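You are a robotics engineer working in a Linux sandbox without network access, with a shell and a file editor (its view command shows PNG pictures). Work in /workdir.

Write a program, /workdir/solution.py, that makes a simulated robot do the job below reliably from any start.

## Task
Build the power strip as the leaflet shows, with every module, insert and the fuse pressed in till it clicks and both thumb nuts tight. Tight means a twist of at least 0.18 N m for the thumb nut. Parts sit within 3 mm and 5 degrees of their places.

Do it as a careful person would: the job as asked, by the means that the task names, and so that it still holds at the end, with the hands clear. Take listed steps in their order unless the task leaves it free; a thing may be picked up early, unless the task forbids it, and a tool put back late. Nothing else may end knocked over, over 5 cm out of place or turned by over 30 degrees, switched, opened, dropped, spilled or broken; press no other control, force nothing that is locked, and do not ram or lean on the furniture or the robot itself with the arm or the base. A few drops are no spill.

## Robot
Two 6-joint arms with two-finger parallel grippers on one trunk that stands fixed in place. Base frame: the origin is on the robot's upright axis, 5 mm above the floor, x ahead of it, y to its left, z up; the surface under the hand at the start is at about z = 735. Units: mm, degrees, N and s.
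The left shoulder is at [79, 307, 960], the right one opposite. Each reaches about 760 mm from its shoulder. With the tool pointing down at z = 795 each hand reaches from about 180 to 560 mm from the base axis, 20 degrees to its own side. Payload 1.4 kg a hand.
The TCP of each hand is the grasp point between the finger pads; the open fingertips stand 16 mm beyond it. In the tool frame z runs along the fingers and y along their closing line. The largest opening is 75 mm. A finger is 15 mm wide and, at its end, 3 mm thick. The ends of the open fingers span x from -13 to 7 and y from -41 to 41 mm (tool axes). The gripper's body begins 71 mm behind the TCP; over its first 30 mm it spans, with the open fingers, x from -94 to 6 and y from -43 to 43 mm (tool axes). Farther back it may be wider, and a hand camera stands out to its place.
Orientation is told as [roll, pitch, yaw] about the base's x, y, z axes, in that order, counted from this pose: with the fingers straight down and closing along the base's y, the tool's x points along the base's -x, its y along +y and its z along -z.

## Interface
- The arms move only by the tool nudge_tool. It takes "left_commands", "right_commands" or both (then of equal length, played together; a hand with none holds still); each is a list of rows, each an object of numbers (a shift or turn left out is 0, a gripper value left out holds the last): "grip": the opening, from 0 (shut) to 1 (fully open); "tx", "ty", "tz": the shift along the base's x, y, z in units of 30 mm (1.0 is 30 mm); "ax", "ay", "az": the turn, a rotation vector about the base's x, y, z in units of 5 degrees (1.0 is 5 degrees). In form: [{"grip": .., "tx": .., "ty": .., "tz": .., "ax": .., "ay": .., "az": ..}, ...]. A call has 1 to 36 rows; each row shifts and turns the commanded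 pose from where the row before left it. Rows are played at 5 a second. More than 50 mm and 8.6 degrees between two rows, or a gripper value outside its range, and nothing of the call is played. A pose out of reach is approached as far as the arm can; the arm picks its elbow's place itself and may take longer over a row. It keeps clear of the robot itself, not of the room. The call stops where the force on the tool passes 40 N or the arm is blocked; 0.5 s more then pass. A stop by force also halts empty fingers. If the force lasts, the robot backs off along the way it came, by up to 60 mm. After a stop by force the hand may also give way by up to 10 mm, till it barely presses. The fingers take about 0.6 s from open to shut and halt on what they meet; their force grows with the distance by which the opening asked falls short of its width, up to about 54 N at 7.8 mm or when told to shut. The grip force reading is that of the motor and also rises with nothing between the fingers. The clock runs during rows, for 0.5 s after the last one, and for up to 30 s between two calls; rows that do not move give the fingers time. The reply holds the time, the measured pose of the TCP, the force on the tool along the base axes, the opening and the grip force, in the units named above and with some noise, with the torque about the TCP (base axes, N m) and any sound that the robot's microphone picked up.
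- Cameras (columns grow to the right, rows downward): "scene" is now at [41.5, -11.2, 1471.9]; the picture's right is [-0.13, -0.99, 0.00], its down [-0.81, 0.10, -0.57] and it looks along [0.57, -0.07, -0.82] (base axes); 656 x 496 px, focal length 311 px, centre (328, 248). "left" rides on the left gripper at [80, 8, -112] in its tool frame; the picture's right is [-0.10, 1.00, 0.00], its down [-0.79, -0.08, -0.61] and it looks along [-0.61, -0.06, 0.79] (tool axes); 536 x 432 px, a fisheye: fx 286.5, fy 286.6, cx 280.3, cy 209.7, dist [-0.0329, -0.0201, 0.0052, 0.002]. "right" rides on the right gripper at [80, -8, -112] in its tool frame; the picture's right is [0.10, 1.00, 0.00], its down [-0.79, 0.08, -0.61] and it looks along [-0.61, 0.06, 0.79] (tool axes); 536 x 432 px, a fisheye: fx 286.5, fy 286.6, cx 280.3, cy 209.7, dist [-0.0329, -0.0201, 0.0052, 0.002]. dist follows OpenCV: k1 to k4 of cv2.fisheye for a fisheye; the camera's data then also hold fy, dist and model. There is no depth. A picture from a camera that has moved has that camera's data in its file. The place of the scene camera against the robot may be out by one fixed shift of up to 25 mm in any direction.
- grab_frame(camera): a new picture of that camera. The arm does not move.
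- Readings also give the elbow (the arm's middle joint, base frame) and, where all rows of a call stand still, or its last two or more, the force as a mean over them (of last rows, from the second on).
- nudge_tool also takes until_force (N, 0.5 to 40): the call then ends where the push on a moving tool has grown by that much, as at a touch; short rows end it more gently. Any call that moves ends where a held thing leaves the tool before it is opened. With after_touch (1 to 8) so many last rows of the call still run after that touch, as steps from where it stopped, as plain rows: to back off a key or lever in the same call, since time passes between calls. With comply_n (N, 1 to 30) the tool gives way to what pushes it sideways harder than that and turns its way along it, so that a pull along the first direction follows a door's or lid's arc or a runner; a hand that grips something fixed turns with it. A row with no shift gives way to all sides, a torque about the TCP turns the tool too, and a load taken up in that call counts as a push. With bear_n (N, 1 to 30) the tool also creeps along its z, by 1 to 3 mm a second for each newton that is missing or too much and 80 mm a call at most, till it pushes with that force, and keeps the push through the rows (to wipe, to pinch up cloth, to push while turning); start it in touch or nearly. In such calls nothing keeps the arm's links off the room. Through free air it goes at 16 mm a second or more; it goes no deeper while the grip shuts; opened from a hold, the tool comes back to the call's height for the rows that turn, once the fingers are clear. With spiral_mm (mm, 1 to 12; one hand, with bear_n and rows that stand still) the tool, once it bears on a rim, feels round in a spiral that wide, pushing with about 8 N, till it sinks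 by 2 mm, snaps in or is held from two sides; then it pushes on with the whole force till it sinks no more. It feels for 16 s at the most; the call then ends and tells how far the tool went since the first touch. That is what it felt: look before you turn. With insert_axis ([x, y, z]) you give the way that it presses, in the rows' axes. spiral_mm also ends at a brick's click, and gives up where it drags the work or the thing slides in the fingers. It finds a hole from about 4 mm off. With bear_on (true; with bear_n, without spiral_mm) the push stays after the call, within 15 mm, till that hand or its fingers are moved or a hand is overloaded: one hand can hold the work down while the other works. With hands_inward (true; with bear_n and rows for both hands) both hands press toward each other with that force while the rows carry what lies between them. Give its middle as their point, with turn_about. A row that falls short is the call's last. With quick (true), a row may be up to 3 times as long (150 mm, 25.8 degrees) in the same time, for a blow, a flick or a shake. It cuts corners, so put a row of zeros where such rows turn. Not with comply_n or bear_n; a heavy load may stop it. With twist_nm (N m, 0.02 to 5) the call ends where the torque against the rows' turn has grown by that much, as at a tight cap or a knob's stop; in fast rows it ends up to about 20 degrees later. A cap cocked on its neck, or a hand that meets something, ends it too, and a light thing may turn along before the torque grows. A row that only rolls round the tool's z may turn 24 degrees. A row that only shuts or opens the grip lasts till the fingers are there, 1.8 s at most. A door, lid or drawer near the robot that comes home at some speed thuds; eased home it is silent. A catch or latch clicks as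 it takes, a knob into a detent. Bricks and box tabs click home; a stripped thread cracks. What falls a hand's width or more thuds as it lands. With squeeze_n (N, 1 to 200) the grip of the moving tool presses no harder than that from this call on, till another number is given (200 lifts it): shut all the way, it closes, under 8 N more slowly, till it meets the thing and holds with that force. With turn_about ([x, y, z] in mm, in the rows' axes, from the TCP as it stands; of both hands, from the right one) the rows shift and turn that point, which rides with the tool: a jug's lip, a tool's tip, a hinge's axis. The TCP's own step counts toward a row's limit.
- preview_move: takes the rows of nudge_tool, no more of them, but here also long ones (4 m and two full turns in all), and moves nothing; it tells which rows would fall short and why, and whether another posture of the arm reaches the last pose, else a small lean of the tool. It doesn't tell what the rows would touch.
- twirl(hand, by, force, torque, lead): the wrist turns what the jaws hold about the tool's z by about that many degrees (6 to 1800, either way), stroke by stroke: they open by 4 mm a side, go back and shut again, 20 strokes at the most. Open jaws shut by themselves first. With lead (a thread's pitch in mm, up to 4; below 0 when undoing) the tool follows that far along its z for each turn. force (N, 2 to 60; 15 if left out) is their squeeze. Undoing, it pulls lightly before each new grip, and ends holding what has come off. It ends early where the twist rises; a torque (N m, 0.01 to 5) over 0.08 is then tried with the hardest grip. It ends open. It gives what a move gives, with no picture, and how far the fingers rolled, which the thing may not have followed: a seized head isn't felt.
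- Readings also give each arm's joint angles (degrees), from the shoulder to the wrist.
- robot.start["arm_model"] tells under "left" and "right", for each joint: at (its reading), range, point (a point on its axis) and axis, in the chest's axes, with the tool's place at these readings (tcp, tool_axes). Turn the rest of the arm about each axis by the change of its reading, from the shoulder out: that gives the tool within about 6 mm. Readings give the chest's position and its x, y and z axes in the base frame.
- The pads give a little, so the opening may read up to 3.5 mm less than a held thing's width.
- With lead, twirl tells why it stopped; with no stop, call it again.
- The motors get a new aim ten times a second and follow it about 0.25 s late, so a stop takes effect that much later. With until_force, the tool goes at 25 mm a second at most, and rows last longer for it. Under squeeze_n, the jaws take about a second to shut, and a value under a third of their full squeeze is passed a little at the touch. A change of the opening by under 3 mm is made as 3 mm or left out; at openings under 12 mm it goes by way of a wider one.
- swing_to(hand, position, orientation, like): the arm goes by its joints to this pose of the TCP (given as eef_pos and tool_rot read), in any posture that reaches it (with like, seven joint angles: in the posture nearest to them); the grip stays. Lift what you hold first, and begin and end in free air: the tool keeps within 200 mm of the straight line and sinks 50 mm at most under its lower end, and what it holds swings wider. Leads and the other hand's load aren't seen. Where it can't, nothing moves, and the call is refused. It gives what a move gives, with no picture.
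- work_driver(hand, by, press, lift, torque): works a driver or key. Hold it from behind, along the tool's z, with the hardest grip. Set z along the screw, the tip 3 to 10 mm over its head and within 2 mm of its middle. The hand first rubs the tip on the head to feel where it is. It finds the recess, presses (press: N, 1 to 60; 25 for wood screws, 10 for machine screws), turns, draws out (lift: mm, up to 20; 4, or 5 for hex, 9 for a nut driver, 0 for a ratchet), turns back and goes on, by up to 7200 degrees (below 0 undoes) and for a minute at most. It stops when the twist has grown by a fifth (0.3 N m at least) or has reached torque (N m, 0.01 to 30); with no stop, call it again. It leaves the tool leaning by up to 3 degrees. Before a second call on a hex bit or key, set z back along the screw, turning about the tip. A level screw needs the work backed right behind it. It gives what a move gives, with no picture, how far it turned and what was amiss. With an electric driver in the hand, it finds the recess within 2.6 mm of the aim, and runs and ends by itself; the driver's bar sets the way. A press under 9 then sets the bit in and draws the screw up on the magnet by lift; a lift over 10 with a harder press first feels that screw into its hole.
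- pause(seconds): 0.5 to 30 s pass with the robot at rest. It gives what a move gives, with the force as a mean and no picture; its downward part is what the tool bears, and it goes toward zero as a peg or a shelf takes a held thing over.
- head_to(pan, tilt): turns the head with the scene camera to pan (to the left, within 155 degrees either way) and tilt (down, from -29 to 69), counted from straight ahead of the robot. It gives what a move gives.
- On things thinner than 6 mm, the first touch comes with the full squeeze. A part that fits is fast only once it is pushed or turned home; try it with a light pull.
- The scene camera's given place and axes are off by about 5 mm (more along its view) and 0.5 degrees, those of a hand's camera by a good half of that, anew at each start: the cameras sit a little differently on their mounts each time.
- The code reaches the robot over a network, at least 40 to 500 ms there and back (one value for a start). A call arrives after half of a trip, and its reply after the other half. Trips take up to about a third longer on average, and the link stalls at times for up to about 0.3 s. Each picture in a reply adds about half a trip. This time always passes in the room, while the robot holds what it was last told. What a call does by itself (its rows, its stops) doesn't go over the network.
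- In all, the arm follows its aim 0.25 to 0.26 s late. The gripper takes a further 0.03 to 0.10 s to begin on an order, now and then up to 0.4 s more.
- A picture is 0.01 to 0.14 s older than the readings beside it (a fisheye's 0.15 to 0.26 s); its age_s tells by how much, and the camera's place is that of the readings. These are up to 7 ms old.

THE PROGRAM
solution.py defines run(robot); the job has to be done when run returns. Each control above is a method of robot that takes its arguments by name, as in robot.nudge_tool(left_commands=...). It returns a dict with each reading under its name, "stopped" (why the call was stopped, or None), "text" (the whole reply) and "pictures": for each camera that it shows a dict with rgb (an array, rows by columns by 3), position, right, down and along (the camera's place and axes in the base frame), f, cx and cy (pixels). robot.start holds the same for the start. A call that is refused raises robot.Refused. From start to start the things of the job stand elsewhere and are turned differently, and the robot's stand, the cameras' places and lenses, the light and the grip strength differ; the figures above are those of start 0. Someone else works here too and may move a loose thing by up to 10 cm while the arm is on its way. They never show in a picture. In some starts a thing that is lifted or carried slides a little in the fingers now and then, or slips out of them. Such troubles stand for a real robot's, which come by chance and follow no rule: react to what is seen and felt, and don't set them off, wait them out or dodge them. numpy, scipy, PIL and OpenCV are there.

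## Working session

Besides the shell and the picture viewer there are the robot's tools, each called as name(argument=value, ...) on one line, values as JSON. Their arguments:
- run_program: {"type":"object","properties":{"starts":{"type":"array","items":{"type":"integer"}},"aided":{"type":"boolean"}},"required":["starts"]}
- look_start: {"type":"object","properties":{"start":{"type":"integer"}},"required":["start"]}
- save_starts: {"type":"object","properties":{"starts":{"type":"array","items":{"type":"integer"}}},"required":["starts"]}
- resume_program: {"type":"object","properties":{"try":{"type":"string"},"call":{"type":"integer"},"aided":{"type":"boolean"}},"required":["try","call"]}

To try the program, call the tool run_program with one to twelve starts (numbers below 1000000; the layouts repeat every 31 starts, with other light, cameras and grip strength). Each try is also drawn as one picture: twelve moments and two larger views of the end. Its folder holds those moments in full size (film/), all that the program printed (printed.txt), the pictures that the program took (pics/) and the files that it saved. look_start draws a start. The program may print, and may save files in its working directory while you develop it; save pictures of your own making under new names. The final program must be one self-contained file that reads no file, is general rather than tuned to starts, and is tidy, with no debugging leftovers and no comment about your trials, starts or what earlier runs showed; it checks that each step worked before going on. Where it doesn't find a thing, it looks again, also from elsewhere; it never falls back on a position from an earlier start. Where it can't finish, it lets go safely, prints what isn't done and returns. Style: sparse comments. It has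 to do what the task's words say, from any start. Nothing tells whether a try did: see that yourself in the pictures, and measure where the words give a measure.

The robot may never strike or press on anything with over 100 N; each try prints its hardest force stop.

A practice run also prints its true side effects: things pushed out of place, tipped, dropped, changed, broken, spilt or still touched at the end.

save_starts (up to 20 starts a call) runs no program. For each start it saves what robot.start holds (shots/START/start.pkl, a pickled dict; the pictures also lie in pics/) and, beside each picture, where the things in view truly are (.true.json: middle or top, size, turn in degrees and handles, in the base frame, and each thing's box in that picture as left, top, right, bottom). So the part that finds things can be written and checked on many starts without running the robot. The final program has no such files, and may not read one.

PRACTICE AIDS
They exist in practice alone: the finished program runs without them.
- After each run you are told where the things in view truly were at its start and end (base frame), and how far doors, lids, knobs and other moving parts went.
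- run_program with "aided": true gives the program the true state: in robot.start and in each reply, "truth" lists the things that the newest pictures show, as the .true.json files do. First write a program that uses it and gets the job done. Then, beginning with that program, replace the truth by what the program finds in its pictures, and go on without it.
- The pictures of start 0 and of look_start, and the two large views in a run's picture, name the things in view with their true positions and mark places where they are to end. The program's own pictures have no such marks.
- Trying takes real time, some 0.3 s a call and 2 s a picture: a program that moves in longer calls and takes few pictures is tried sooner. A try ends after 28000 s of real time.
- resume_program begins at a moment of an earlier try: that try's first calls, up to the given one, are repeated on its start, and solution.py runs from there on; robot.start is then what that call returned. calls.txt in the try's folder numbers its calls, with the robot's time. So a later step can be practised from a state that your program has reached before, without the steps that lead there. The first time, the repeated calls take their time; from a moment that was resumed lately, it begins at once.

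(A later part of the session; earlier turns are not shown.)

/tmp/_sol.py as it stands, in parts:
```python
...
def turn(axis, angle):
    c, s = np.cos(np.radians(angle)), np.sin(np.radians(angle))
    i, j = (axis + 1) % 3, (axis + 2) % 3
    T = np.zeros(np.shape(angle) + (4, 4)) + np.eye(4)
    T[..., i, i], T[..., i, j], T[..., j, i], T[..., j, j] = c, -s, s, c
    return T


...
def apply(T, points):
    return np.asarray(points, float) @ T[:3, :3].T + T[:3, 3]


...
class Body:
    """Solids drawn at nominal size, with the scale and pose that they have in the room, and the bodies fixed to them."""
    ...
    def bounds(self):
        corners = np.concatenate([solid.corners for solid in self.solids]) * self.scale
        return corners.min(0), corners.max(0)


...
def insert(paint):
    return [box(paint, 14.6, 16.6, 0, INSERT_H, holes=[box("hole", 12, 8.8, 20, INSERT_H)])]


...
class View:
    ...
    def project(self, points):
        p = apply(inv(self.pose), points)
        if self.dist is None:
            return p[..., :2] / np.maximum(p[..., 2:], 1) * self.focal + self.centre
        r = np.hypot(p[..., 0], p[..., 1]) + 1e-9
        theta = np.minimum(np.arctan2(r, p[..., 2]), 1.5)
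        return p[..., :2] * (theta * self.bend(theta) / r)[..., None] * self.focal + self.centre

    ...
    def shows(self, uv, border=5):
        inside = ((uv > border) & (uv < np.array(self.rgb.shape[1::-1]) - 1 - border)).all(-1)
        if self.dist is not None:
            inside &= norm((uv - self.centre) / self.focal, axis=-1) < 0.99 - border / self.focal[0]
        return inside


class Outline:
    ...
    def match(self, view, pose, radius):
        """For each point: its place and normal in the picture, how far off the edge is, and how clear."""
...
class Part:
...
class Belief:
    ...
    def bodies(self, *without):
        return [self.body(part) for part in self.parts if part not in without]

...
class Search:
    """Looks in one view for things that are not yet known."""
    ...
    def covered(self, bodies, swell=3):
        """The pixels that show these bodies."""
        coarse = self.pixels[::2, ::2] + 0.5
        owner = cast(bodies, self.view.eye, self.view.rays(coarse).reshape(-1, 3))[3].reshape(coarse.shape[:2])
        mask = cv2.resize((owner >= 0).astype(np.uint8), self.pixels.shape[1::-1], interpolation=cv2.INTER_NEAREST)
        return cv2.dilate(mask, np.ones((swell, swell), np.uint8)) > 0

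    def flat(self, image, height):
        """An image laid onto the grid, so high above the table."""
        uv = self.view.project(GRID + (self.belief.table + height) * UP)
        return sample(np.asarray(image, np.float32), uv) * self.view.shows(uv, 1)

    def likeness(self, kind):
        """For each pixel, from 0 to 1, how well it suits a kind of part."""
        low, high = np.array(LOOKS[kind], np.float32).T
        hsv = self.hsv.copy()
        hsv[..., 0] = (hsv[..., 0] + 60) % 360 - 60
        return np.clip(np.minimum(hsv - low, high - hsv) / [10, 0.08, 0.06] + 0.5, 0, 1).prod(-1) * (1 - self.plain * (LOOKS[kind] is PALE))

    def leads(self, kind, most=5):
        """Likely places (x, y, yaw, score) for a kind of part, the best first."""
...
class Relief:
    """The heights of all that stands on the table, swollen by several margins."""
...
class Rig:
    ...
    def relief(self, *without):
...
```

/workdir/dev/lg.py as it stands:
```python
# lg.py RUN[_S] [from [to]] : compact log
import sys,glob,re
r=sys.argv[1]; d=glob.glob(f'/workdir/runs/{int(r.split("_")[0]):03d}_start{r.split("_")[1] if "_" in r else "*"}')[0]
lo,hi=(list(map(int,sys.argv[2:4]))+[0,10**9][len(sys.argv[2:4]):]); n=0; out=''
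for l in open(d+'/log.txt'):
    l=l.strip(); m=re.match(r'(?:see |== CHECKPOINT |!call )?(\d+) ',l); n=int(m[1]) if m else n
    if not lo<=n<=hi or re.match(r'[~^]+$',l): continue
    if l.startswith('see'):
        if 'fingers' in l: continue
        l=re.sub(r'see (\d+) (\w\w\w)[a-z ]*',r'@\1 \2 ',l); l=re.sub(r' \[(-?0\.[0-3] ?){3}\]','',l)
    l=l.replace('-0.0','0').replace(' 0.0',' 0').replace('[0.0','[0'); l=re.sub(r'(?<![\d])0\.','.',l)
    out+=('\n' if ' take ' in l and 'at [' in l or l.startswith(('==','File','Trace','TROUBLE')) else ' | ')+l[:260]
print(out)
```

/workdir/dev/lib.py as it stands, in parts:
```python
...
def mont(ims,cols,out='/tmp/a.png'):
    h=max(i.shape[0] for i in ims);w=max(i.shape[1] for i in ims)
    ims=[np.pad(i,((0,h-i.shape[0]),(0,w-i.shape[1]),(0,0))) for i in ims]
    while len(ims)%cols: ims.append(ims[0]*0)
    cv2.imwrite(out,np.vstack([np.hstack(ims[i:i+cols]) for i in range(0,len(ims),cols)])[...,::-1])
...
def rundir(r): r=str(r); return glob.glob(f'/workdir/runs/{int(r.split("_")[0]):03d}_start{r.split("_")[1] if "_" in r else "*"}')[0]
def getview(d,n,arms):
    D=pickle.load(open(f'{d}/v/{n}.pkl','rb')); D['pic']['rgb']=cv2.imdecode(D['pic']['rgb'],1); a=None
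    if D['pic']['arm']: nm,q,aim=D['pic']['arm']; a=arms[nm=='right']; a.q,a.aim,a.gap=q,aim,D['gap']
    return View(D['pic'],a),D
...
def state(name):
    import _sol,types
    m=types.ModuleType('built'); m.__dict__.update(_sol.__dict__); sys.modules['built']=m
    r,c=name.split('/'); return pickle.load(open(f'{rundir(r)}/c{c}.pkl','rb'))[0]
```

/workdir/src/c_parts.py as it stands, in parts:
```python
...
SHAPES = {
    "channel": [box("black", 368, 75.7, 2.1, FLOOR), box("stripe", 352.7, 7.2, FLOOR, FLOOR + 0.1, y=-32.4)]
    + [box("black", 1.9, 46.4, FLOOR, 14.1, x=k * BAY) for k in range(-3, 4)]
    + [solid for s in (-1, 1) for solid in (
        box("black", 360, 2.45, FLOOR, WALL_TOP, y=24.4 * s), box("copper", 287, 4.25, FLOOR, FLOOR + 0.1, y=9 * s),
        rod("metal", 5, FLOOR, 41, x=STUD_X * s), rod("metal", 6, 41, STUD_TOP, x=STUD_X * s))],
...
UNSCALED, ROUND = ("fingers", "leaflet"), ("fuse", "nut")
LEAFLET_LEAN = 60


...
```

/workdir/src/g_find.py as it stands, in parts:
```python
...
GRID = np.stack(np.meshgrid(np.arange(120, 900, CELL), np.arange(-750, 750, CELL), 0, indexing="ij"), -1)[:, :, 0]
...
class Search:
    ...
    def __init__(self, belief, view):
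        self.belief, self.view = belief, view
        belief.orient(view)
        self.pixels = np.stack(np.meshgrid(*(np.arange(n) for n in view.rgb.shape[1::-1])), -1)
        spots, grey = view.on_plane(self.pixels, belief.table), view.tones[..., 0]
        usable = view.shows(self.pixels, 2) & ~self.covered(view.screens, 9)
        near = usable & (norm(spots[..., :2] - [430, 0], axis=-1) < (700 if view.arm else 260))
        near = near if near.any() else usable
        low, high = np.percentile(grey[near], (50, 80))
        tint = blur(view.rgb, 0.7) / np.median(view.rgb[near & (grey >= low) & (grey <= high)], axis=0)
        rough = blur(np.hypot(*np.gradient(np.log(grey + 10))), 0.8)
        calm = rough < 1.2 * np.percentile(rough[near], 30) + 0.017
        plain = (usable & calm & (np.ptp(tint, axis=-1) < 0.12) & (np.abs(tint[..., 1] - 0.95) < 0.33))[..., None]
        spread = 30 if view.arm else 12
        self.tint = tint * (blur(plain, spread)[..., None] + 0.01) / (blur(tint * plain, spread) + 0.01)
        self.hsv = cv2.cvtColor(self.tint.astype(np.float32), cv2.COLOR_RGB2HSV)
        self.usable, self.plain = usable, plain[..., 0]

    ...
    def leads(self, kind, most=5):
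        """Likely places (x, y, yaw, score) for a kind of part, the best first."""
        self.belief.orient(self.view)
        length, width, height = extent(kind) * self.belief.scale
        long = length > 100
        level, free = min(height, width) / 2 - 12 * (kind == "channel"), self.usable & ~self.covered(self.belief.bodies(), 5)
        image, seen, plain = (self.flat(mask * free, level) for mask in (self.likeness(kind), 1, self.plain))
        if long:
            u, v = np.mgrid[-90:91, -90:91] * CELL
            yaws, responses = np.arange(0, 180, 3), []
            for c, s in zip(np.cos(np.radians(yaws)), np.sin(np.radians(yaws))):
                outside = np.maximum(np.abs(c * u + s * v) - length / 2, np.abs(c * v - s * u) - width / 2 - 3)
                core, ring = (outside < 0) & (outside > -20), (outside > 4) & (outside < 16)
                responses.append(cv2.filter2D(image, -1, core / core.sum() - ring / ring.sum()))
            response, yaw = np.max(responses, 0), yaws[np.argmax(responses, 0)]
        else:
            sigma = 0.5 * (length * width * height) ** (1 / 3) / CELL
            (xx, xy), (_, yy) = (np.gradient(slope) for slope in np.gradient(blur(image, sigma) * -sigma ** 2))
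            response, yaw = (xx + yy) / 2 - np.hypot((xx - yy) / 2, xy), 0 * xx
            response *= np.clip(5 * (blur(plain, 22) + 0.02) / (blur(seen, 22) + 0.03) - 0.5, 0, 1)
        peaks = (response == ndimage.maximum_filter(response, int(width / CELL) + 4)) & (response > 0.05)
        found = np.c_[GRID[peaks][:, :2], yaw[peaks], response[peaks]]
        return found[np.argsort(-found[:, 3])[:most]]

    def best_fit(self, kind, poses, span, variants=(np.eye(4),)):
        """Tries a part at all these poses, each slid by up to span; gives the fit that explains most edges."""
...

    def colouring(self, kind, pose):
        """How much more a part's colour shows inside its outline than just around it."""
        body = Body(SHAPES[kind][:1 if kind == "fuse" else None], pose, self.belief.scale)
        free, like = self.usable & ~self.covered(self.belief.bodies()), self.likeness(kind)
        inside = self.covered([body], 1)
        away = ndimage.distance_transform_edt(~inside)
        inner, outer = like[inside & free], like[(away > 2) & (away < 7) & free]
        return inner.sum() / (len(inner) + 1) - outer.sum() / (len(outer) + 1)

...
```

run_program(starts=[4,9], aided=true)

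```text
start 4: the program ran to its end; ended at 212 s after 75 calls; force stops 0; side effects: none; picture: runs/034_start4/film.png
truly, at the start (base frame, mm): module channel middle [575.0, 131.0, 766.0], turned -73.0 degrees; end block middle [564.0, 399.0, 754.0], turned 83.0 degrees; end block middle [402.0, -112.0, 754.0], turned 53.0 degrees; strip cover middle [451.0, 100.0, 750.0], turned -82.0 degrees; fuse module middle [794.0, -253.0, 757.0], turned 140.0 degrees; mains module middle [437.0, 325.0, 757.0], turned 178.0 degrees; mains module middle [608.0, -273.0, 757.0], turned 174.0 degrees; mains module middle [646.0, -171.0, 757.0], turned -107.0 degrees; charger module middle [462.0, 432.0, 757.0], turned 149.0 degrees; data module middle [370.0, 143.0, 757.0], turned -115.0 degrees; data insert middle [364.0, 345.0, 747.0], turned 179.0 degrees; data insert middle [626.0, 457.0, 747.0], turned 18.0 degrees; fuse carrier middle [472.0, -191.0, 748.0], turned -10.0 degrees; thumb nut middle [467.0, -131.0, 747.0], turned 167.0 degrees; thumb nut middle [358.0, 274.0, 747.0], turned 35.0 degrees; visiting cards middle [546.0, -502.0, 750.0], turned 16.0 degrees
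truly, at the end (base frame, mm): module channel middle [575.0, 131.0, 766.0], turned -73.0 degrees; end block middle [564.0, 399.0, 754.0], turned 83.0 degrees; end block middle [402.0, -112.0, 754.0], turned 53.0 degrees; strip cover middle [451.0, 100.0, 750.0], turned -82.0 degrees; fuse module middle [794.0, -253.0, 757.0], turned 140.0 degrees; mains module middle [437.0, 325.0, 757.0], turned 178.0 degrees; mains module middle [608.0, -273.0, 757.0], turned 174.0 degrees; mains module middle [646.0, -171.0, 757.0], turned -107.0 degrees; charger module middle [462.0, 432.0, 757.0], turned 149.0 degrees; data module middle [370.0, 143.0, 757.0], turned -115.0 degrees; data insert middle [364.0, 345.0, 747.0], turned 179.0 degrees; data insert middle [626.0, 457.0, 747.0], turned 18.0 degrees; fuse carrier middle [472.0, -191.0, 748.0], turned -10.0 degrees; thumb nut middle [467.0, -131.0, 747.0], turned 167.0 degrees; thumb nut middle [358.0, 274.0, 747.0], turned 35.0 degrees; visiting cards middle [546.0, -502.0, 750.0], turned 16.0 degrees

start 9: the program ran to its end; ended at 370 s after 116 calls; force stops 0; side effects: none; picture: runs/034_start9/film.png
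truly, at the start (base frame, mm): module channel middle [463.0, 35.0, 757.0], turned -86.0 degrees; end block middle [642.0, 371.0, 746.0], turned 149.0 degrees; end block middle [280.0, -379.0, 746.0], turned -177.0 degrees; strip cover middle [324.0, -68.0, 741.0], turned -91.0 degrees; fuse module middle [565.0, -100.0, 748.0], turned -165.0 degrees; mains module middle [337.0, 425.0, 748.0], turned -94.0 degrees; mains module middle [589.0, -205.0, 748.0], turned 16.0 degrees; mains module middle [501.0, -349.0, 748.0], turned 104.0 degrees; charger module middle [266.0, 289.0, 748.0], turned 167.0 degrees; data module middle [543.0, 93.0, 748.0], turned -148.0 degrees; data insert middle [535.0, 157.0, 739.0], turned -10.0 degrees; data insert middle [207.0, 330.0, 739.0], turned 89.0 degrees; fuse carrier middle [402.0, -48.0, 739.0], turned 4.0 degrees; thumb nut middle [566.0, -38.0, 739.0], turned 104.0 degrees; thumb nut middle [408.0, -210.0, 739.0], turned 20.0 degrees; fuse block middle [350.0, -334.0, 752.0], turned -86.0 degrees
truly, at the end (base frame, mm): module channel middle [463.0, 35.0, 757.0], turned -86.0 degrees; end block middle [642.0, 371.0, 746.0], turned 149.0 degrees; end block middle [280.0, -379.0, 746.0], turned -177.0 degrees; strip cover middle [324.0, -68.0, 741.0], turned -91.0 degrees; fuse module middle [565.0, -100.0, 748.0], turned -165.0 degrees; mains module middle [337.0, 425.0, 748.0], turned -94.0 degrees; mains module middle [589.0, -205.0, 748.0], turned 16.0 degrees; mains module middle [501.0, -349.0, 748.0], turned 104.0 degrees; charger module middle [266.0, 289.0, 748.0], turned 167.0 degrees; data module middle [543.0, 93.0, 748.0], turned -148.0 degrees; data insert middle [535.0, 157.0, 739.0], turned -10.0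 degrees; data insert middle [207.0, 330.0, 739.0], turned 89.0 degrees; fuse carrier middle [402.0, -48.0, 739.0], turned 4.0 degrees; thumb nut middle [566.0, -38.0, 739.0], turned 104.0 degrees; thumb nut middle [408.0, -210.0, 739.0], turned 20.0 degrees; visiting cards middle [370.0, -533.0, 742.0], turned 10.0 degrees
```

```bash
cd /workdir; for s in 4 9; do python3 dev/lg.py 34_$s | sed 's/ \[[-0-9. ]*\] |/ |/g'; done; cat > dev/idn.py <<'E'
import sys,re,glob
T={};F={}
for f in [f for a in sys.argv[1:] for f in glob.glob(f'/workdir/runs/{int(a):03d}_*/ident.txt')]:
    for l in open(f):
        m=re.match(r"(\d+) ([a-z ]+) (\S+) (\S+) (\S+) n(\d+) rest(\d+) \[.*\] \('(.*)', (\d+)",l)
        if not m: continue
        k=m[2]; ok=int(m[9])<14 and ({'white module':'mains','red module':'mains'}.get(k,k.replace('blue','data').replace('yellow','data')) in m[8]) and (k!='fuse' or 'carrier' in m[8]) and (int(m[7])>45)==(k=='fuse' or 'insert' in k)
        (T if ok else F).setdefault(k,[]).append((float(m[4]),float(m[5]),f.split('start')[1].split('/')[0]+'@'+m[1]+('' if ok else ' r'+m[7]+' '+m[8][:9])))
for k in T:
    print(k,'| true worst',sorted(T[k])[:3],'| false best',sorted([x for x in F.get(k,[]) if x[1]>.15 and x[0]>.6])[::-1][:3])
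E
python3 dev/idn.py 34 | tr -d "'"
```

```text
 | @6 cha .93 176 | @6 lea .86 151 | @8 cha .76 701 | @8 cha .91 1045 | @10 cha .86 1011 | @12 cha .86 1049 | @14 cha .97 450 | @16 cha .92 758 | @18 cha .88 951 | @20 cha .95 783 | @25 cha .92 1008 | @28 cha .89 966 | @30 cha .91 847 | @32 cha .84 706 | @34 cha .93 773 | @36 cha .95 717 | @38 cha .86 1093 | @42 cha .92 125 | 42 seek cover | @48 cha .80 93 | @48 cha .88 71
TROUBLE 48 no hand can look at | @54 cha .73 10 | @56 end .92 65 | @56 yel .92 16 | @62 cha .81 484 | @62 cov .96 113 | @62 whi .85 83 | @62 dat .88 71 | @62 blu 1.00 36 | @62 nut 1.00 28 | 62 seek fuse module | @66 fus .93 116 | 66 seek white module
TROUBLE 66 no hand can look at | @68 cha .91 96 | @68 whi .96 114 | @68 red .98 156 | @68 fus .93 28 | 68 seek end block | @70 cha .92 557 | @70 end .87 57 | @70 nut .95 39 | survey table 738.5 scale 936.4 missing []
== CHECKPOINT 75 survey 149s cpu 43 | END 75 149s undone []
 | @6 cha .94 145 | @6 lea .90 182 | @9 cha .81 730 | @9 cha .94 777 | @12 cha .91 1046 | @14 cha .91 1137 | @16 cha .97 445 | @19 cha .83 515 | @21 cha .89 746 | @23 cha .95 1137 | @28 cha .95 654 | @30 cha .91 1059 | @32 cha .96 849 | @34 cha .96 430 | @37 cha .91 717 | @39 cha .95 800 | @41 cha .96 922 | @46 cha .89 127 | 46 seek cover | @54 cha .77 43 | @56 cha .92 265 | @56 fus .91 28 | @56 nut .98 36 | @75 cha .85 35 | @75 end .96 63 | @77 whi .91 61 | @81 cha .95 287 | @83 cha .92 387 | @85 cha .85 45 | @85 red .96 133 | @87 cha .91 429 | @89 cha .93 792 | @89 fus .98 63 | @91 cha .89 140 | @91 nut .94 29 | @93 cha .87 55 | @98 cha .89 841 | @98 dat .90 67 | @98 blu 1.00 39 | @100 cha .83 273 | @102 cha .88 138 | @102 whi .97 68 | @102 yel .96 24 | @104 cha .79 437 | @106 cha .84 71 | @106 end .98 71 | @108 cha .88 124 | @110 cha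 .79 26 [-.8 -.6 .7]
TROUBLE 112 the cover isn't to be found | survey table 729.3 scale 932.1 missing [cover]
== CHECKPOINT 116 survey 255s cpu 73 | END 116 255s undone []
red module | true worst [(0.95, 0.95, 9@65), (0.95, 0.95, 9@65), (0.96, 0.82, 9@85)] | false best []
cover | true worst [(0.69, 0.47, 9@87), (0.71, 0.63, 9@56), (0.89, 0.63, 9@93)] | false best [(0.65, 0.22, 9@112 r0 end block)]
fuse | true worst [(0.91, 0.8, 9@56), (0.93, 0.66, 4@68)] | false best []
nut | true worst [(0.93, 0.98, 9@91), (0.95, 0.98, 4@70), (0.98, 0.97, 9@56)] | false best []
end block | true worst [(0.87, 0.89, 4@70), (0.94, 0.82, 4@56), (0.95, 0.77, 9@75)] | false best []
white module | true worst [(0.84, 0.31, 4@62), (0.9, 0.38, 4@48), (0.91, 0.57, 9@77)] | false best [(0.65, 0.47, 9@100 r0 module ch)]
fuse module | true worst [(0.89, 0.94, 4@66), (0.95, 0.95, 9@85), (0.98, 0.97, 9@89)] | false best [(0.76, 0.19, 4@48 r0 charger m)]
charger | true worst [(0.87, 0.62, 9@93), (0.88, 0.67, 4@48)] | false best [(0.93, 0.28, 9@85 r0 fuse modu), (0.74, 0.84, 9@77 r0 visiting )]
data module | true worst [(0.88, 0.66, 4@62), (0.91, 0.69, 9@98)] | false best []
blue insert | true worst [(1.0, 0.84, 9@98), (1.0, 0.92, 4@62)] | false best []
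yellow insert | true worst [(0.87, 0.69, 4@56), (0.92, 0.77, 9@102)] | false best []
```

```bash
cd /workdir && export OMP_NUM_THREADS=1 && grep cover runs/034_start9/ident.txt | grep "'strip" | head -8; cat > /tmp/p1.py <<'E'
import sys; sys.path.insert(0,'/workdir/dev')
from lib import *
ims=[]
for r,c,n in (('34_4',75,42),('34_9',116,46)):
    job=state(f'{r}/{c}'); B=job.belief
    h=job.relief().maps[...,0]-B.table; im=cv2.applyColorMap(np.clip(h*2+100,0,255).astype('uint8'),cv2.COLORMAP_JET)[...,::-1]
    B.parts=B.parts[:2]; v,D=getview(rundir(r),n,job.arms); S=Search(B,v); print(S.leads('cover',6).round(2).tolist())
    ims.append(cv2.resize(im[::-1,::-1][50:440,75:825],(480,250)))
    k='cover'; fr=~S.covered(B.bodies(),5); im=np.dstack([S.flat(S.likeness(k)*fr,10),S.flat(S.plain*fr,10)*.6,S.flat(S.usable,10)*.3])*255
    ims.append(cv2.resize(im[::-1,::-1].astype('uint8'),(480,250),interpolation=cv2.INTER_AREA))
mont(ims,2)
E
python3 /tmp/p1.py
```

```text
56 cover 0.49 0.71 0.63 n68 rest0 [324.4 -65.2 740.5] ('strip cover', 3)
56 fuse module 0.19 0.28 0.00 n75 rest0 [189.1 -142.3 747.6] ('strip cover', 154)
56 charger 0.19 0.33 0.00 n64 rest0 [189.1 -142.3 747.7] ('strip cover', 154)
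81 charger 0.17 0.38 0.00 n77 rest0 [189.2 -158.7 747.2] ('strip cover', 163)
87 cover 0.39 0.69 0.47 n88 rest0 [325.0 -66.7 739.7] ('strip cover', 2)
87 white module 0.18 0.60 0.32 n67 rest0 [324.4 75.6 746.8] ('strip cover', 144)
87 charger 0.15 0.44 0.00 n77 rest0 [323.1 -78.0 746.9] ('strip cover', 12)
91 cover 0.28 0.56 0.06 n39 rest0 [308.5 -104.3 739.7] ('strip cover', 39)
[[395.0, 677.5, 96.0, 0.46], [390.0, 745.0, 90.0, 0.4], [417.5, 557.5, 108.0, 0.37], [842.5, -737.5, 90.0, 0.36], [445.0, 320.0, 75.0, 0.36], [415.0, 95.0, 99.0, 0.35]]
[[805.0, -340.0, 93.0, 0.51], [382.5, 662.5, 90.0, 0.49], [382.5, 715.0, 90.0, 0.47], [325.0, -67.5, 87.0, 0.46], [805.0, -550.0, 90.0, 0.46], [802.5, -440.0, 90.0, 0.45]]
```

View /tmp/a.png

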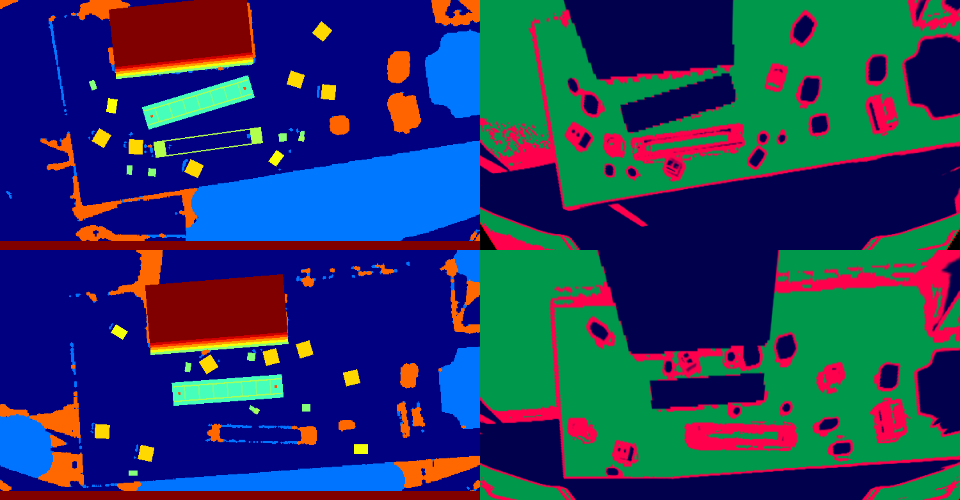

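```bash
cd /workdir && export OMP_NUM_THREADS=1 && python3 - <<'E'
import sys; sys.path.insert(0,'/workdir/dev')
from ed import edit
edit('src/g_find.py',
'''        low, high = np.percentile(grey[near], (50, 80))
''','''        near &= grey > 0.6 * np.percentile(grey[near], 95)
        low, high = np.percentile(grey[near], (40, 75))
''','near = near if near.any() else usable','near = near if near.any() else usable.copy()',
'''        peaks = (response''','''        response /= 1 + (norm(GRID - [430, 0, 0], axis=-1) / (400 if long else 900)) ** 2
        peaks = (response''',
'''        fit.colour = self.colouring(kind, fit.pose) if fit.share > 0.5 else 0
        return fit
''','''        fit.colour = self.colouring(kind, fit.pose) if fit.share > 0.5 else 0
        return fit

    def convinces(self, kind, fit, least):
        """Whether a fit has this share of its edges, the right colour, and no other kind of module fits there better."""
        corners = apply(fit.pose, np.concatenate([solid.corners for solid in SHAPES[kind]]) * self.belief.scale)
        if fit.share < least - 0.12 * (kind == "cover") or fit.colour < (0.15 if kind == "white module" else 0.3):
            return False
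        rivals = (self.best_fit(Body(SHAPES[other], None, self.belief.scale), self.belief.bodies(), [fit.pose], 1, turn(2, range(0, 360, 90)))
                  for other in MODULES)
        worths = (rival.share + 0.3 * self.colouring(other, rival.pose) + 0.3 * np.log((rival.count + 1) / fit.count)
                  for other, rival in zip(MODULES, rivals) if other != kind)
        return self.view.shows(self.view.project(corners)).mean() > 0.85 and (kind not in MODULES or max(worths) < fit.share + 0.3 * fit.colour)
''')
edit('src/g_find.py',('        rivals = (self.best_fit','    def colouring'),'''        for other in set(MODULES) - {kind} if kind in MODULES else ():
            body = Body(SHAPES[other], None, self.belief.scale)
            rival = self.best_fit(body, self.belief.bodies(), [fit.pose], 1, turn(2, range(0, 360, 90)))
            if rival.share - fit.share > 0.3 * (fit.colour - self.colouring(other, rival.pose) + 1 - rival.count / fit.count):
                return False
        return self.view.shows(self.view.project(corners)).mean() > 0.85

''')
edit('src/c_parts.py','''LEAFLET_LEAN = 60
''','''MODULES = ("fuse module", "white module", "red module", "white module", "charger", "data module")
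LEAFLET_LEAN = 60
''')
edit('src/k_job.py',('    row = ("fuse','    return ([Seat'),'','enumerate(row)','enumerate(MODULES)')
edit('src/j_scout.py',
('                corners = apply(fit','                    belief.put(Part(kind, unsure'),'''                if search.convinces(kind, fit, 0.77 if kind == wanted else 0.82):
''',
'''        self.ground[:] = np.where(opened(unfit, 7), Relief.VOID, Relief.BARE)
''','''        feet = [apply(body.pose, body.bounds() * np.array([1, 0, 0]))[:, :2] for body in belief.bodies()]
        sides = ConvexHull(np.concatenate(feet)).equations
        among = (GRID[..., :2] @ sides[:, :2].T + sides[:, 2]).max(-1) < 15    # only between the parts is there table for sure
        self.ground[:] = np.where(among & ~opened(unfit, 7), Relief.BARE, Relief.VOID)
''')
E
dev/go.sh - 6
```

```text
(no output)
```

run_program(starts=[0,4,5,9], aided=true)

```text
start 0: the program ran to its end; ended at 996 s after 462 calls; force stops 0; side effects: none; picture: runs/035_start0/film.png
truly, at the start (base frame, mm): module channel middle [518.0, -61.0, 763.0], turned 81.0 degrees; end block middle [716.0, 186.0, 750.0], turned 8.0 degrees; end block middle [457.0, -378.0, 750.0], turned -5.0 degrees; strip cover middle [396.0, -25.0, 745.0], turned 76.0 degrees; fuse module middle [567.0, -393.0, 753.0], turned -158.0 degrees; mains module middle [409.0, 356.0, 753.0], turned -162.0 degrees; mains module middle [437.0, -286.0, 753.0], turned -107.0 degrees; mains module middle [342.0, -509.0, 753.0], turned -78.0 degrees; charger module middle [537.0, 338.0, 753.0], turned -111.0 degrees; data module middle [429.0, 269.0, 753.0], turned 148.0 degrees; data insert middle [297.0, -103.0, 742.0], turned 119.0 degrees; data insert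 middle [540.0, 207.0, 742.0], turned -115.0 degrees; fuse carrier middle [461.0, -512.0, 743.0], turned -94.0 degrees; thumb nut middle [328.0, 1.0, 742.0], turned -17.0 degrees; thumb nut middle [347.0, -337.0, 742.0], turned -175.0 degrees; fuse block middle [336.0, -416.0, 745.0], turned -99.0 degrees
truly, at the end (base frame, mm): module channel middle [514.0, -61.0, 763.0], turned 80.0 degrees; end block middle [716.0, 186.0, 750.0], turned 8.0 degrees; end block middle [457.0, -378.0, 750.0], turned -5.0 degrees; strip cover middle [397.0, -26.0, 745.0], turned 76.0 degrees; fuse module middle [492.0, -182.0, 759.0], turned -100.0 degrees; mains module middle [501.0, -133.0, 759.0], turned 80.0 degrees; mains module middle [510.0, -85.0, 760.0], turned -100.0 degrees; mains module middle [288.0, -473.0, 753.0], turned -75.0 degrees; charger module middle [537.0, 338.0, 753.0], turned -111.0 degrees; data module middle [429.0, 269.0, 753.0], turned 148.0 degrees; data insert middle [297.0, -103.0, 742.0], turned 119.0 degrees; data insert middle [540.0, 207.0, 742.0], turned -115.0 degrees; fuse carrier middle [461.0, -512.0, 743.0], turned -94.0 degrees; thumb nut middle [328.0, 1.0, 742.0], turned -17.0 degrees; thumb nut middle [347.0, -337.0, 742.0], turned -175.0 degrees; fuse block middle [336.0, -416.0, 745.0], turned -99.0 degrees
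fuse module: the right arm stopped short: stopped in row 17 (right hand): the held thing left the tool; the commanded pose is now the measured one
fuse module: the channel isn't where it should be
white module: the white module isn't where it should be
white module: no hand can reach the white module
white module: no hand can reach the white module
white module: no hand can reach the white module

start 4: the program ran to its end; ended at 1560 s after 888 calls; force stops 2, the hardest at 40 N; side effects: none; picture: runs/035_start4/film.png
truly, at the start (base frame, mm): module channel middle [575.0, 131.0, 766.0], turned -73.0 degrees; end block middle [564.0, 399.0, 754.0], turned 83.0 degrees; end block middle [402.0, -112.0, 754.0], turned 53.0 degrees; strip cover middle [451.0, 100.0, 750.0], turned -82.0 degrees; fuse module middle [794.0, -253.0, 757.0], turned 140.0 degrees; mains module middle [437.0, 325.0, 757.0], turned 178.0 degrees; mains module middle [608.0, -273.0, 757.0], turned 174.0 degrees; mains module middle [646.0, -171.0, 757.0], turned -107.0 degrees; charger module middle [462.0, 432.0, 757.0], turned 149.0 degrees; data module middle [370.0, 143.0, 757.0], turned -115.0 degrees; data insert middle [364.0, 345.0, 747.0], turned 179.0 degrees; data insert middle [626.0, 457.0, 747.0], turned 18.0 degrees; fuse carrier middle [472.0, -191.0, 748.0], turned -10.0 degrees; thumb nut middle [467.0, -131.0, 747.0], turned 167.0 degrees; thumb nut middle [358.0, 274.0, 747.0], turned 35.0 degrees; visiting cards middle [546.0, -502.0, 750.0], turned 16.0 degrees
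truly, at the end (base frame, mm): module channel middle [553.0, 170.0, 766.0], turned -67.0 degrees; end block middle [564.0, 399.0, 754.0], turned 83.0 degrees; end block middle [402.0, -112.0, 754.0], turned 53.0 degrees; strip cover middle [451.0, 100.0, 750.0], turned -82.0 degrees; fuse module middle [509.0, 273.0, 762.0], turned 114.0 degrees; mains module middle [527.0, 231.0, 762.0], turned 113.0 degrees; mains module middle [544.0, 190.0, 762.0], turned 113.0 degrees; mains module middle [562.0, 149.0, 762.0], turned -67.0 degrees; charger module middle [579.0, 108.0, 763.0], turned 113.0 degrees; data module middle [597.0, 67.0, 763.0], turned -67.0 degrees; data insert middle [364.0, 345.0, 747.0], turned 179.0 degrees; data insert middle [626.0, 457.0, 747.0], turned 18.0 degrees; fuse carrier middle [472.0, -191.0, 748.0], turned -10.0 degrees; thumb nut middle [467.0, -131.0, 747.0], turned 167.0 degrees; thumb nut middle [358.0, 274.0, 747.0], turned 35.0 degrees; visiting cards middle [546.0, -502.0, 750.0], turned 16.0 degrees
white module: the left arm stopped short: stopped in row 2 (left hand): the force on the tool passed its limit at 40 N (the readings are from after the stop); the commanded pose is now the measured one
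white module: the white module doesn't find its way in
charger: the charger doesn't find its way in
charger: the left arm stopped short: stopped in row 4 (left hand): the force on the tool passed its limit at 40 N (the readings are from after the stop); the commanded pose is now the measured one

start 5: the program ran to its end; ended at 926 s after 451 calls; force stops 0; side effects: none; picture: runs/035_start5/film.png
truly, at the start (base frame, mm): module channel middle [470.0, 6.0, 770.0], turned -106.0 degrees; end block middle [628.0, 205.0, 759.0], turned 176.0 degrees; end block middle [474.0, -218.0, 759.0], turned 55.0 degrees; strip cover middle [363.0, 28.0, 754.0], turned -108.0 degrees; fuse module middle [472.0, -301.0, 761.0], turned -18.0 degrees; mains module middle [543.0, 327.0, 761.0], turned -31.0 degrees; mains module middle [543.0, -159.0, 761.0], turned -125.0 degrees; mains module middle [380.0, -302.0, 761.0], turned -141.0 degrees; charger module middle [463.0, 306.0, 761.0], turned 86.0 degrees; data module middle [502.0, 431.0, 761.0], turned 151.0 degrees; data insert middle [390.0, 252.0, 751.0], turned 0.0 degrees; data insert middle [453.0, 232.0, 751.0], turned 56.0 degrees; fuse carrier middle [262.0, -211.0, 752.0], turned -141.0 degrees; thumb nut middle [323.0, -174.0, 752.0], turned 172.0 degrees; thumb nut middle [278.0, -44.0, 752.0], turned 167.0 degrees; fuse block middle [291.0, -310.0, 754.0], turned -103.0 degrees
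truly, at the end (base frame, mm): module channel middle [469.0, 6.0, 770.0], turned -106.0 degrees; end block middle [628.0, 205.0, 759.0], turned 176.0 degrees; end block middle [474.0, -218.0, 759.0], turned 55.0 degrees; strip cover middle [363.0, 28.0, 754.0], turned -108.0 degrees; fuse module middle [501.0, 114.0, 767.0], turned 74.0 degrees; mains module middle [488.0, 71.0, 767.0], turned -106.0 degrees; mains module middle [475.0, 28.0, 767.0], turned -107.0 degrees; mains module middle [463.0, -15.0, 767.0], turned -106.0 degrees; charger module middle [450.0, -59.0, 767.0], turned -106.0 degrees; data module middle [438.0, -102.0, 767.0], turned -106.0 degrees; data insert middle [390.0, 252.0, 751.0], turned 0.0 degrees; data insert middle [453.0, 232.0, 751.0], turned 56.0 degrees; fuse carrier middle [262.0, -211.0, 752.0], turned -141.0 degrees; thumb nut middle [323.0, -174.0, 752.0], turned 172.0 degrees; thumb nut middle [278.0, -44.0, 752.0], turned 167.0 degrees; visiting cards middle [252.0, -506.0, 754.0], turned -7.0 degrees
truly, parts that move: welcome box right lid wing turns from 90 (shut) to 0 (open) degrees: 0 at the start, 0 to 0 on the way, 0 at the end
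white module: the white module isn't where it should be

start 9: the program ran to its end; ended at 985 s after 463 calls; force stops 0; side effects: none; picture: runs/035_start9/film.png
truly, at the start (base frame, mm): module channel middle [463.0, 35.0, 757.0], turned -86.0 degrees; end block middle [642.0, 371.0, 746.0], turned 149.0 degrees; end block middle [280.0, -379.0, 746.0], turned -177.0 degrees; strip cover middle [324.0, -68.0, 741.0], turned -91.0 degrees; fuse module middle [565.0, -100.0, 748.0], turned -165.0 degrees; mains module middle [337.0, 425.0, 748.0], turned -94.0 degrees; mains module middle [589.0, -205.0, 748.0], turned 16.0 degrees; mains module middle [501.0, -349.0, 748.0], turned 104.0 degrees; charger module middle [266.0, 289.0, 748.0], turned 167.0 degrees; data module middle [543.0, 93.0, 748.0], turned -148.0 degrees; data insert middle [535.0, 157.0, 739.0], turned -10.0 degrees; data insert middle [207.0, 330.0, 739.0], turned 89.0 degrees; fuse carrier middle [402.0, -48.0, 739.0], turned 4.0 degrees; thumb nut middle [566.0, -38.0, 739.0], turned 104.0 degrees; thumb nut middle [408.0, -210.0, 739.0], turned 20.0 degrees; fuse block middle [350.0, -334.0, 752.0], turned -86.0 degrees
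truly, at the end (base frame, mm): module channel middle [462.0, 36.0, 757.0], turned -85.0 degrees; end block middle [642.0, 371.0, 746.0], turned 149.0 degrees; end block middle [280.0, -379.0, 746.0], turned -177.0 degrees; strip cover middle [324.0, -68.0, 741.0], turned -91.0 degrees; fuse module middle [453.0, 147.0, 754.0], turned -85.0 degrees; mains module middle [464.0, 14.0, 754.0], turned 95.0 degrees; mains module middle [460.0, 58.0, 754.0], turned 95.0 degrees; mains module middle [456.0, 102.0, 754.0], turned -85.0 degrees; charger module middle [467.0, -31.0, 754.0], turned 94.0 degrees; data module middle [471.0, -75.0, 754.0], turned -85.0 degrees; data insert middle [535.0, 157.0, 739.0], turned -10.0 degrees; data insert middle [207.0, 330.0, 739.0], turned 89.0 degrees; fuse carrier middle [402.0, -48.0, 739.0], turned 4.0 degrees; thumb nut middle [566.0, -38.0, 739.0], turned 104.0 degrees; thumb nut middle [408.0, -210.0, 739.0], turned 20.0 degrees; visiting cards middle [370.0, -533.0, 742.0], turned 10.0 degrees
truly, parts that move: welcome box left lid wing turns from 90 (shut) to 0 (open) degrees: 0 at the start, 0 to 0 on the way, 0 at the end
white module: the left arm stopped short: stopped in row 12 (left hand): the held thing left the tool; the commanded pose is now the measured one
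red module: the red module isn't where it should be
```

```bash
cd /workdir; grep -h -e CHECK -e END runs/035_start*/log.txt | awk '{printf "%s ", $0} /END/{print ""}' | sed 's/== CHECKPOINT//g; s/ module//g; s/ cpu [0-9]*//g'; python3 dev/lg.py 35_4 60 420 | cut -c1-2600
```

```text
 82 survey 194s  180 fuse 387s  277 white 597s  413 red 936s END 462 1051s undone [white charger data] 
 64 survey 140s  122 fuse 255s  164 white 322s  219 red 414s  481 white 1046s  855 charger 1974s  886 data 2063s END 888 2068s undone [] 
 123 survey 304s  147 fuse 346s  211 white 465s  286 red 612s  322 white 672s  398 charger 858s  449 data 1003s END 451 1008s undone [] 
 113 survey 285s  162 fuse 383s  295 white 625s  366 red 786s  392 white 849s  432 charger 934s  461 data 1003s END 463 1007s undone [] 
 | @60 cha .78 328 [-.7 -1.3 0] | @60 nut 1.00 28 | survey table 739.0 scale 938.1 missing []
== CHECKPOINT 64 survey 140s cpu 33 | 64 fingertips (0) right -56.0 | @66 fus .95 122 [1.7 2.5 -1.1] | 67 settle (0) [-.2 -1.7 -1.2 .4 0 -.1] | 77 seek fuse module | @79 fus .91 105
79 take fuse module right at [760.3 -218.1 739.5] w 50.2 lean 54.0 -> 54.0 [400.0 30.0 739.5] stage 32.5 | @81 fus .95 157 [1.5 .2 -.4] | 86 settle (3) [1.4 -.1 -2.5 .1 -.3 -.5] | 88 take (9) gap 47.6 inhand [-1.3 0 -2.3 0 .1 0] | @90 cha .76 184 [-.3 2.8 -.5] | @90 fus .94 76 [-3.3 .8 .4] | 93 settle (2) [-.6 -1.6 -.5 -.2 -.1 .1] | @98 cha .82 292 [0 .5 -.1] | @98 fus .38 53 BAD | @98 fus .82 132 [1.5 .5 6.3]
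98 take fuse module left at [406.1 35.7 739.7] w 42.2 lean 6.0 -> 6.0 [545.7 241.2 744.7] final 5.7 | @102 cha .93 201 | @102 fus .41 56 BAD | @102 fus .94 128 [2.9 -.5 .9] | 106 settle (2) [.9 .5 1.3 0 -.1 .3] | 108 take (10) gap 41.3 inhand [.3 0 -1.3 0 .1 0] | @110 cha .91 510 [-.3 -.3 -.5] | @110 fus .90 85 | @112 cha .86 521 [-.4 0 0] | @112 fus .86 79 | 114 settle (2) [-.3 -.3 .3 .1 .1 .4] | 116 lower (2) [0 .1 7.6] | 117 press (1) F10 [3.7 -.6 .4] | !call 118 nudge_tool {'heard': 'snap'} | 118 press (1) F12 [2.4 -.4 -1.9] | @122 cha .90 638 | @122 fus .92 75 | 122 admit (1) [0 .1 -.2 -.1 0 0] [-3.5 -2.6 .4] 1
== CHECKPOINT 122 fuse module 255s cpu 41
122 take white module left at [438.1 330.2 740.3] w 44.0 lean 0 -> 0 [500.0 350.0 740.3] stage 12.0 | @124 cha .82 386 [0 .4 .1] | @124 whi .88 124 [-1.2 -1.3 0] | 127 settle (1) [-1.1 0 -1.1 .2 .2 .2] | 129 take (7) gap 43.3 inhand [-.3 0 -2.6 0 .1 0] | @131 cha .90 574 [1.5 -.2 0] | @131 whi .93 148 [-.1 -.4 0] | 132 settle (0) [-2.6 0 -2.2 .1 .1 -.4] | @137 cha .89 565 [.3 .5 .3] | @137 whi .93 133 [-.3 -1.0 -.7]
137 take white module left at [498.3 349.7 740.3] w 42.2 lean 12.0 -> 12.0 [558.5 197.6 745.9] final 5.8 | @139 cha .68 155 | @139 whi .75 90 [-.3 .5 .1] | 144 settle (3) [-.2 .1 1.1 0 0 .2] | 146 take (9) gap 41.3 inhand [0 0 1.1 0 -.1 0] | @148 cha .92 498 [-1.7 1.0 1.7] | @148 whi .93 146 [.1 .4 0] | @150 cha .90 566 [.3 -.3 -.5] | @150 whi .92 146 | 154 settle (4) [.9 .2 1.9 -.3 -.4 -.1] | 158 lower (4) [-.1 .3 11.5] | 159 press (1) F10 [-2.0 2.0 3.6] | !call 160 nudge_tool {'heard': 'snap'} | 160 press (1) F12 [-1.3 -.5 .3] | @164 cha .84 704 [.6 -.2 -.2] | @164 whi .93 123 [-.1 -1.4 .3] | 164 admit (1) [.3 0 1.3 0 .1 0] [-2.9 -2.4 .9] 1
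== CHECKPOINT 164 white module 322s cpu 48
164 take red module right at [611.7 -273.7 739.2] w 42.2 lean 24.0 -> 24.0 [400.0 20.0 739.2] stage 14.1 | @168 cha .60 7 BAD | @168 red .88 174 [.9 -.5 -.3] | 173 settle (3) [.5 0 -2.7 0 .3 .1] | 175 take (11) gap 41.3 inhand [-.6 0 -3.1 0 -.2 0] | @177 cha .81 201 | @177 red .89 126 [0 0 .4] | 179 settle (1) [-.5 -.7 -2.5 -.3 .1 0] | @184 cha .95 289 | @184 red .81 162 [.2 -.9 -1.2]
184 take red module left at [399.2 18.7 739.0] w 42.2 lean 18.0 -> 18.0 [571.2 155.1 744.9] final 6.2 | @188 cha .89 322 [-.1 -.5 .2] | @188 red .72 133 [-.5 -.6 -.4] | 191 settle (1) [.6 .3 -1.0 -.1 .1 0] | 193 take (9) gap 41.3 inhand [-.5 0 -2.4 0 -.1 0] | @195 cha .92 503 [.8 .1 -.1] | @195 red .86 150 [0 .4 .2] | @197 cha .90 550 [-.8 -.2 -.3] | @197 red .86 147 | 201 settle (4) [.4 1.7 -2.9 .1 .2 0] | 203 lower (2) [.3 1.9 23.7] | 204 press (1) F10 [1.4 1.0 19.6] | 205 press (1) F10 [1.2 2.0 19.7] | 209 settle (4) [.4 .1 2.2 .1 0 .1] | 212 lower (3) [.7 -.6 9.9] | 213 press (1) F10 [1.3 1.2 5.0] | 214 press (1) F12 [3.2 -.5 2.4] | !call 215 nudge_tool {'heard': 'snap'} | 215 press (1) F16 [1.2 1.5 0] | @219 cha .85 657 | @219 red .93 123 [.1 -1.3 .7] | 219 admit (1) [-.1 0 1.2 0 0 0] [-3.2 -2.2 .4] 1
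== CHECKPOINT 219 red module 414s cpu 55
219 take white module right at [650.4 -170.9 738.8] w 44.0 lean 36.0 -> 36.0 [540.0 -110.0 738.8] stage 15.7 | @223 cha .78 38 | @223 whi .87 93 [-.5 .1 -.2] | 228 settle (3) [.2 -.5 4.8 .1 -.2 .2] | 230 take (11) gap 43.3 inhand [2.1 0 2.7 0 .1 0] | @232 cha .88 299 [0 -.6 0] | @232 whi .84 68 | 235 settle (2) [1.3 0 -.3 .3 .2 -.2] | @240 cha .89 397 | @240 whi .80 86 [-1.0 -.4 -.9]
240 take white module left at [540.4 -110.3 738.8] w 42.1 lean 36.0 -> 36.0 [584.4 112.1 744.5] final 8.3 | @244 cha .75 256 [.8 .4 .2] | @244 whi .72 89 [-.8 .1 -.6] | 249 settle (3) [-1.1 -.1 -3.3 -.1 .2 -.1] | 251 take (11) gap 41.3 inhand [-2.1 0 -2.5 0 0 0] | @253 cha .91 475 [-.4 .4 .4] | @253 whi .84 73 [0 .6 .4] | @255 cha .93 391 [-.2 -.5 -.5] | @255 whi .80 73 | 259 settle (4) [-1.7 .6 -3.0 0 .2 .3] | 261 lower (2) [0 -.1 22.7] | 262 press (1) F10 [.3 -3.2 12.8] | 263 press (1) F10 [2.2 -3.2 13.3] | 267 settle (4) [.8 -2.3 .3 -.1 .1 -.3] | 268 lower (1) [1.1 .2 12.6] | 269 press (1) F10 [.6 .8 6.0] | 270 press (1) F10 [1.0 .8 4.3] | 271 press (1) F12 [3.3 -1.6 2.3] | 272 press (1) F16 [3.7 -.4 2.4] | 273 press (1) F20 [3.4 -1.4 2.4] | 274 press (1) F24 [3.1 -1.5 .4] | 275 press (1) F28 [3.3 -3.1 -3.3] | 276 press (1) F32 [4.0 -2.9 -3.5] | !call 277 nudge_tool {'stopped': 'stopped in row 2 (left hand): the force on the tool passed its limit at 40 N (the readings are from after the stop); the commanded pose is now the measured one', 'stops so far': '1, the hardest at 40 N', 'stopped in row 2 (lef | !call 278 swing_to {'stops so far': '1, the hardest at 40 N'}
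TROUBLE 278 the left arm stopped short: stopped in row 2 (left hand): the force on the tool passed its limit at 40 N (the readings are from after the stop); the commanded pose is now the measured one | 278 recover | !call 279 nudge_tool {'stops so far': '1, the hardest at 40 N'} | !call 280 nudge_tool {'stops so far': '1, the hardest at 40 N'} | !call 281 nudge_tool {'stops so far': '1, the hardest at 40 N'} | !call 282 nudge_tool {'stops so far': '1, the hardest at 40 N'} | !call 283 swing_to {'stops so far': '1, the hardest at 40 N'} | !call 284 head_to {'stops so far': '1, the hardest at 40 N'} | @285 cha .14 26 BAD | !call 286 nudge_tool {'stops so far': '1, the hardest at 40 N'} | @287 cha .70 447 [-2.2 .4 .1] | @287 whi .77 57 | !call 288 nudge_tool {'stops so far': '1, the hardest at 40 N'} | 288 settle (0) [-1.3 -1.2 -1.6 -.1 .4 .1] | !call 289 nudge_tool {'stops so far': '1, the hardest at 40 N'} | !call 290 nudge_tool {'stops so far': '1, the hardest at 40 N'} | !call 291 nudge_tool {'stops so far': '1, the hardest at 40 N'} | !call 292 nudge_tool {'stops so far': '1, the hardest at 40 N'} | @293 cha .25 154 BAD | @293 cha .71 448 BAD | @293 cha .73 467 BAD | @293 whi .78 100 [-1.2 1.3 3.1]
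293 take white module left at [504.1 362.4 739.1] w 42.1 lean 24.0 -> 24.0 [568.9 118.4 744.8] final 6.2 | !call 294 nudge_tool {'stops so far': '1, the hardest at 40 N'} | @295 cha .51 354 BAD | @295 cha .74 530 [2.4 .1 1.1] | @295 whi .83 108 [-1.2 -1.4 -1.6] | !call 296 nudge_tool {'stops so far': '1, the hardest at 40 N'} | !call 297 nudge_tool {'stops so far': '1, the hardest at 40 N'} | 297 settle (0) [-1.1 -.4 -1.3 0 0 0] | !call 298 nudge_tool {'stops so far': '1, the hardest at 40 N'} | !call 299 nudge_tool {'stops so far': '1, the hardest at 40 N'} | 299 take (6) gap 41.3 inhand [-1.5 0 -1.0 0 .1 0] | !call 300 nudge_tool {'stops so far': '1, the hardest at 40 N'} | @301 cha .91 523 [.2 .1 .4] | @301 whi .86 118 [0 .4 -.1] | !call 302 nudge_tool {'stops so far': '1, the hardest at 40 N'} | @303 cha .94 495 [-.5 .2 .3] | @303 whi .82 93 | !call 304 nudge_tool {'stops so far': '1, the hardest at 40 N'} | !call 305 nudge_tool {'stops so far': '1, the hardest at 40 N'} | !call 306 nudge_tool {'stops so far': '1, the hardest at 40 N'} | !call 307 nudge_tool {'stops so far': '1, the hardest at 40 N'} | 307 settle (4) [.4 .7 -3.8 .1 .2 .2] | !call 308 nudge_tool {'stops so far': '1, the hardest at 40 N'} | 308 lower (1) [-.4 .7 33.1] | !call 309 nudge_tool {'stops so far': '1, the hardest at 40 N'} | 309 press (1) F10 [1.6 -4.8 18.5] | !call 310 nudge_tool {'stops so far': '1, the hardest at 40 N'} | 310 press (1) F10 [2.6 -3.8 18.4] | !call 311 nudge_tool {'stops so far': '1, the hardest at 40 N'} | !call 312 nudge_tool {'stops so far': '1, the hardest at 40 N'} | !call 313 nudge_tool {'stops so far': '1, the hardest at 40 N'} | !call 314 nudge_tool {'stops so far': '1, the hardest at 40 N'} | 314 settle (4) [.1 -.7 1.5 -.1 -.1 -.1] | !call 315 nudge_tool {'stops so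 far': '1, the hardest at 40 N'} | 315 lower (1) [-.2 .8 19.2] | !call 316 nudge_tool {'stops so far': '1, the hardest at 40 N'} | 316 press (1) F10 [3.2 .6 19.1] | !call 317 nudge_tool {'stops so far': '1, the hardest at 40 N'} | !call 318 nudge_tool {'stops so far': '1, the hardest at 40 N'} | !call 319 nudge_tool {'stops so far': '1, the hardest at 40 N'} | !call 320 nudge_tool {'stops so far': '1, the hardest at 40 N'} | 320 settle (4) [1.5 2.7 10.1 -.1 0 .8] | !call 321 nudge_tool {'stops so far': '1, the hardest at 40 N'} | 321 lower (1) [-2.1 2.3 32.2] | !call 322 nudge_tool {'stops so far': '1, the hardest at 40 N'} | 322 press (1) F10 [-.6 3.8 32.8] | !call 323 nudge_tool {'stops so far': '1, the hardest at 40 N'} | !call 324 nudge_tool {'stops so far': '1, the hardest at 40 N'} |
```

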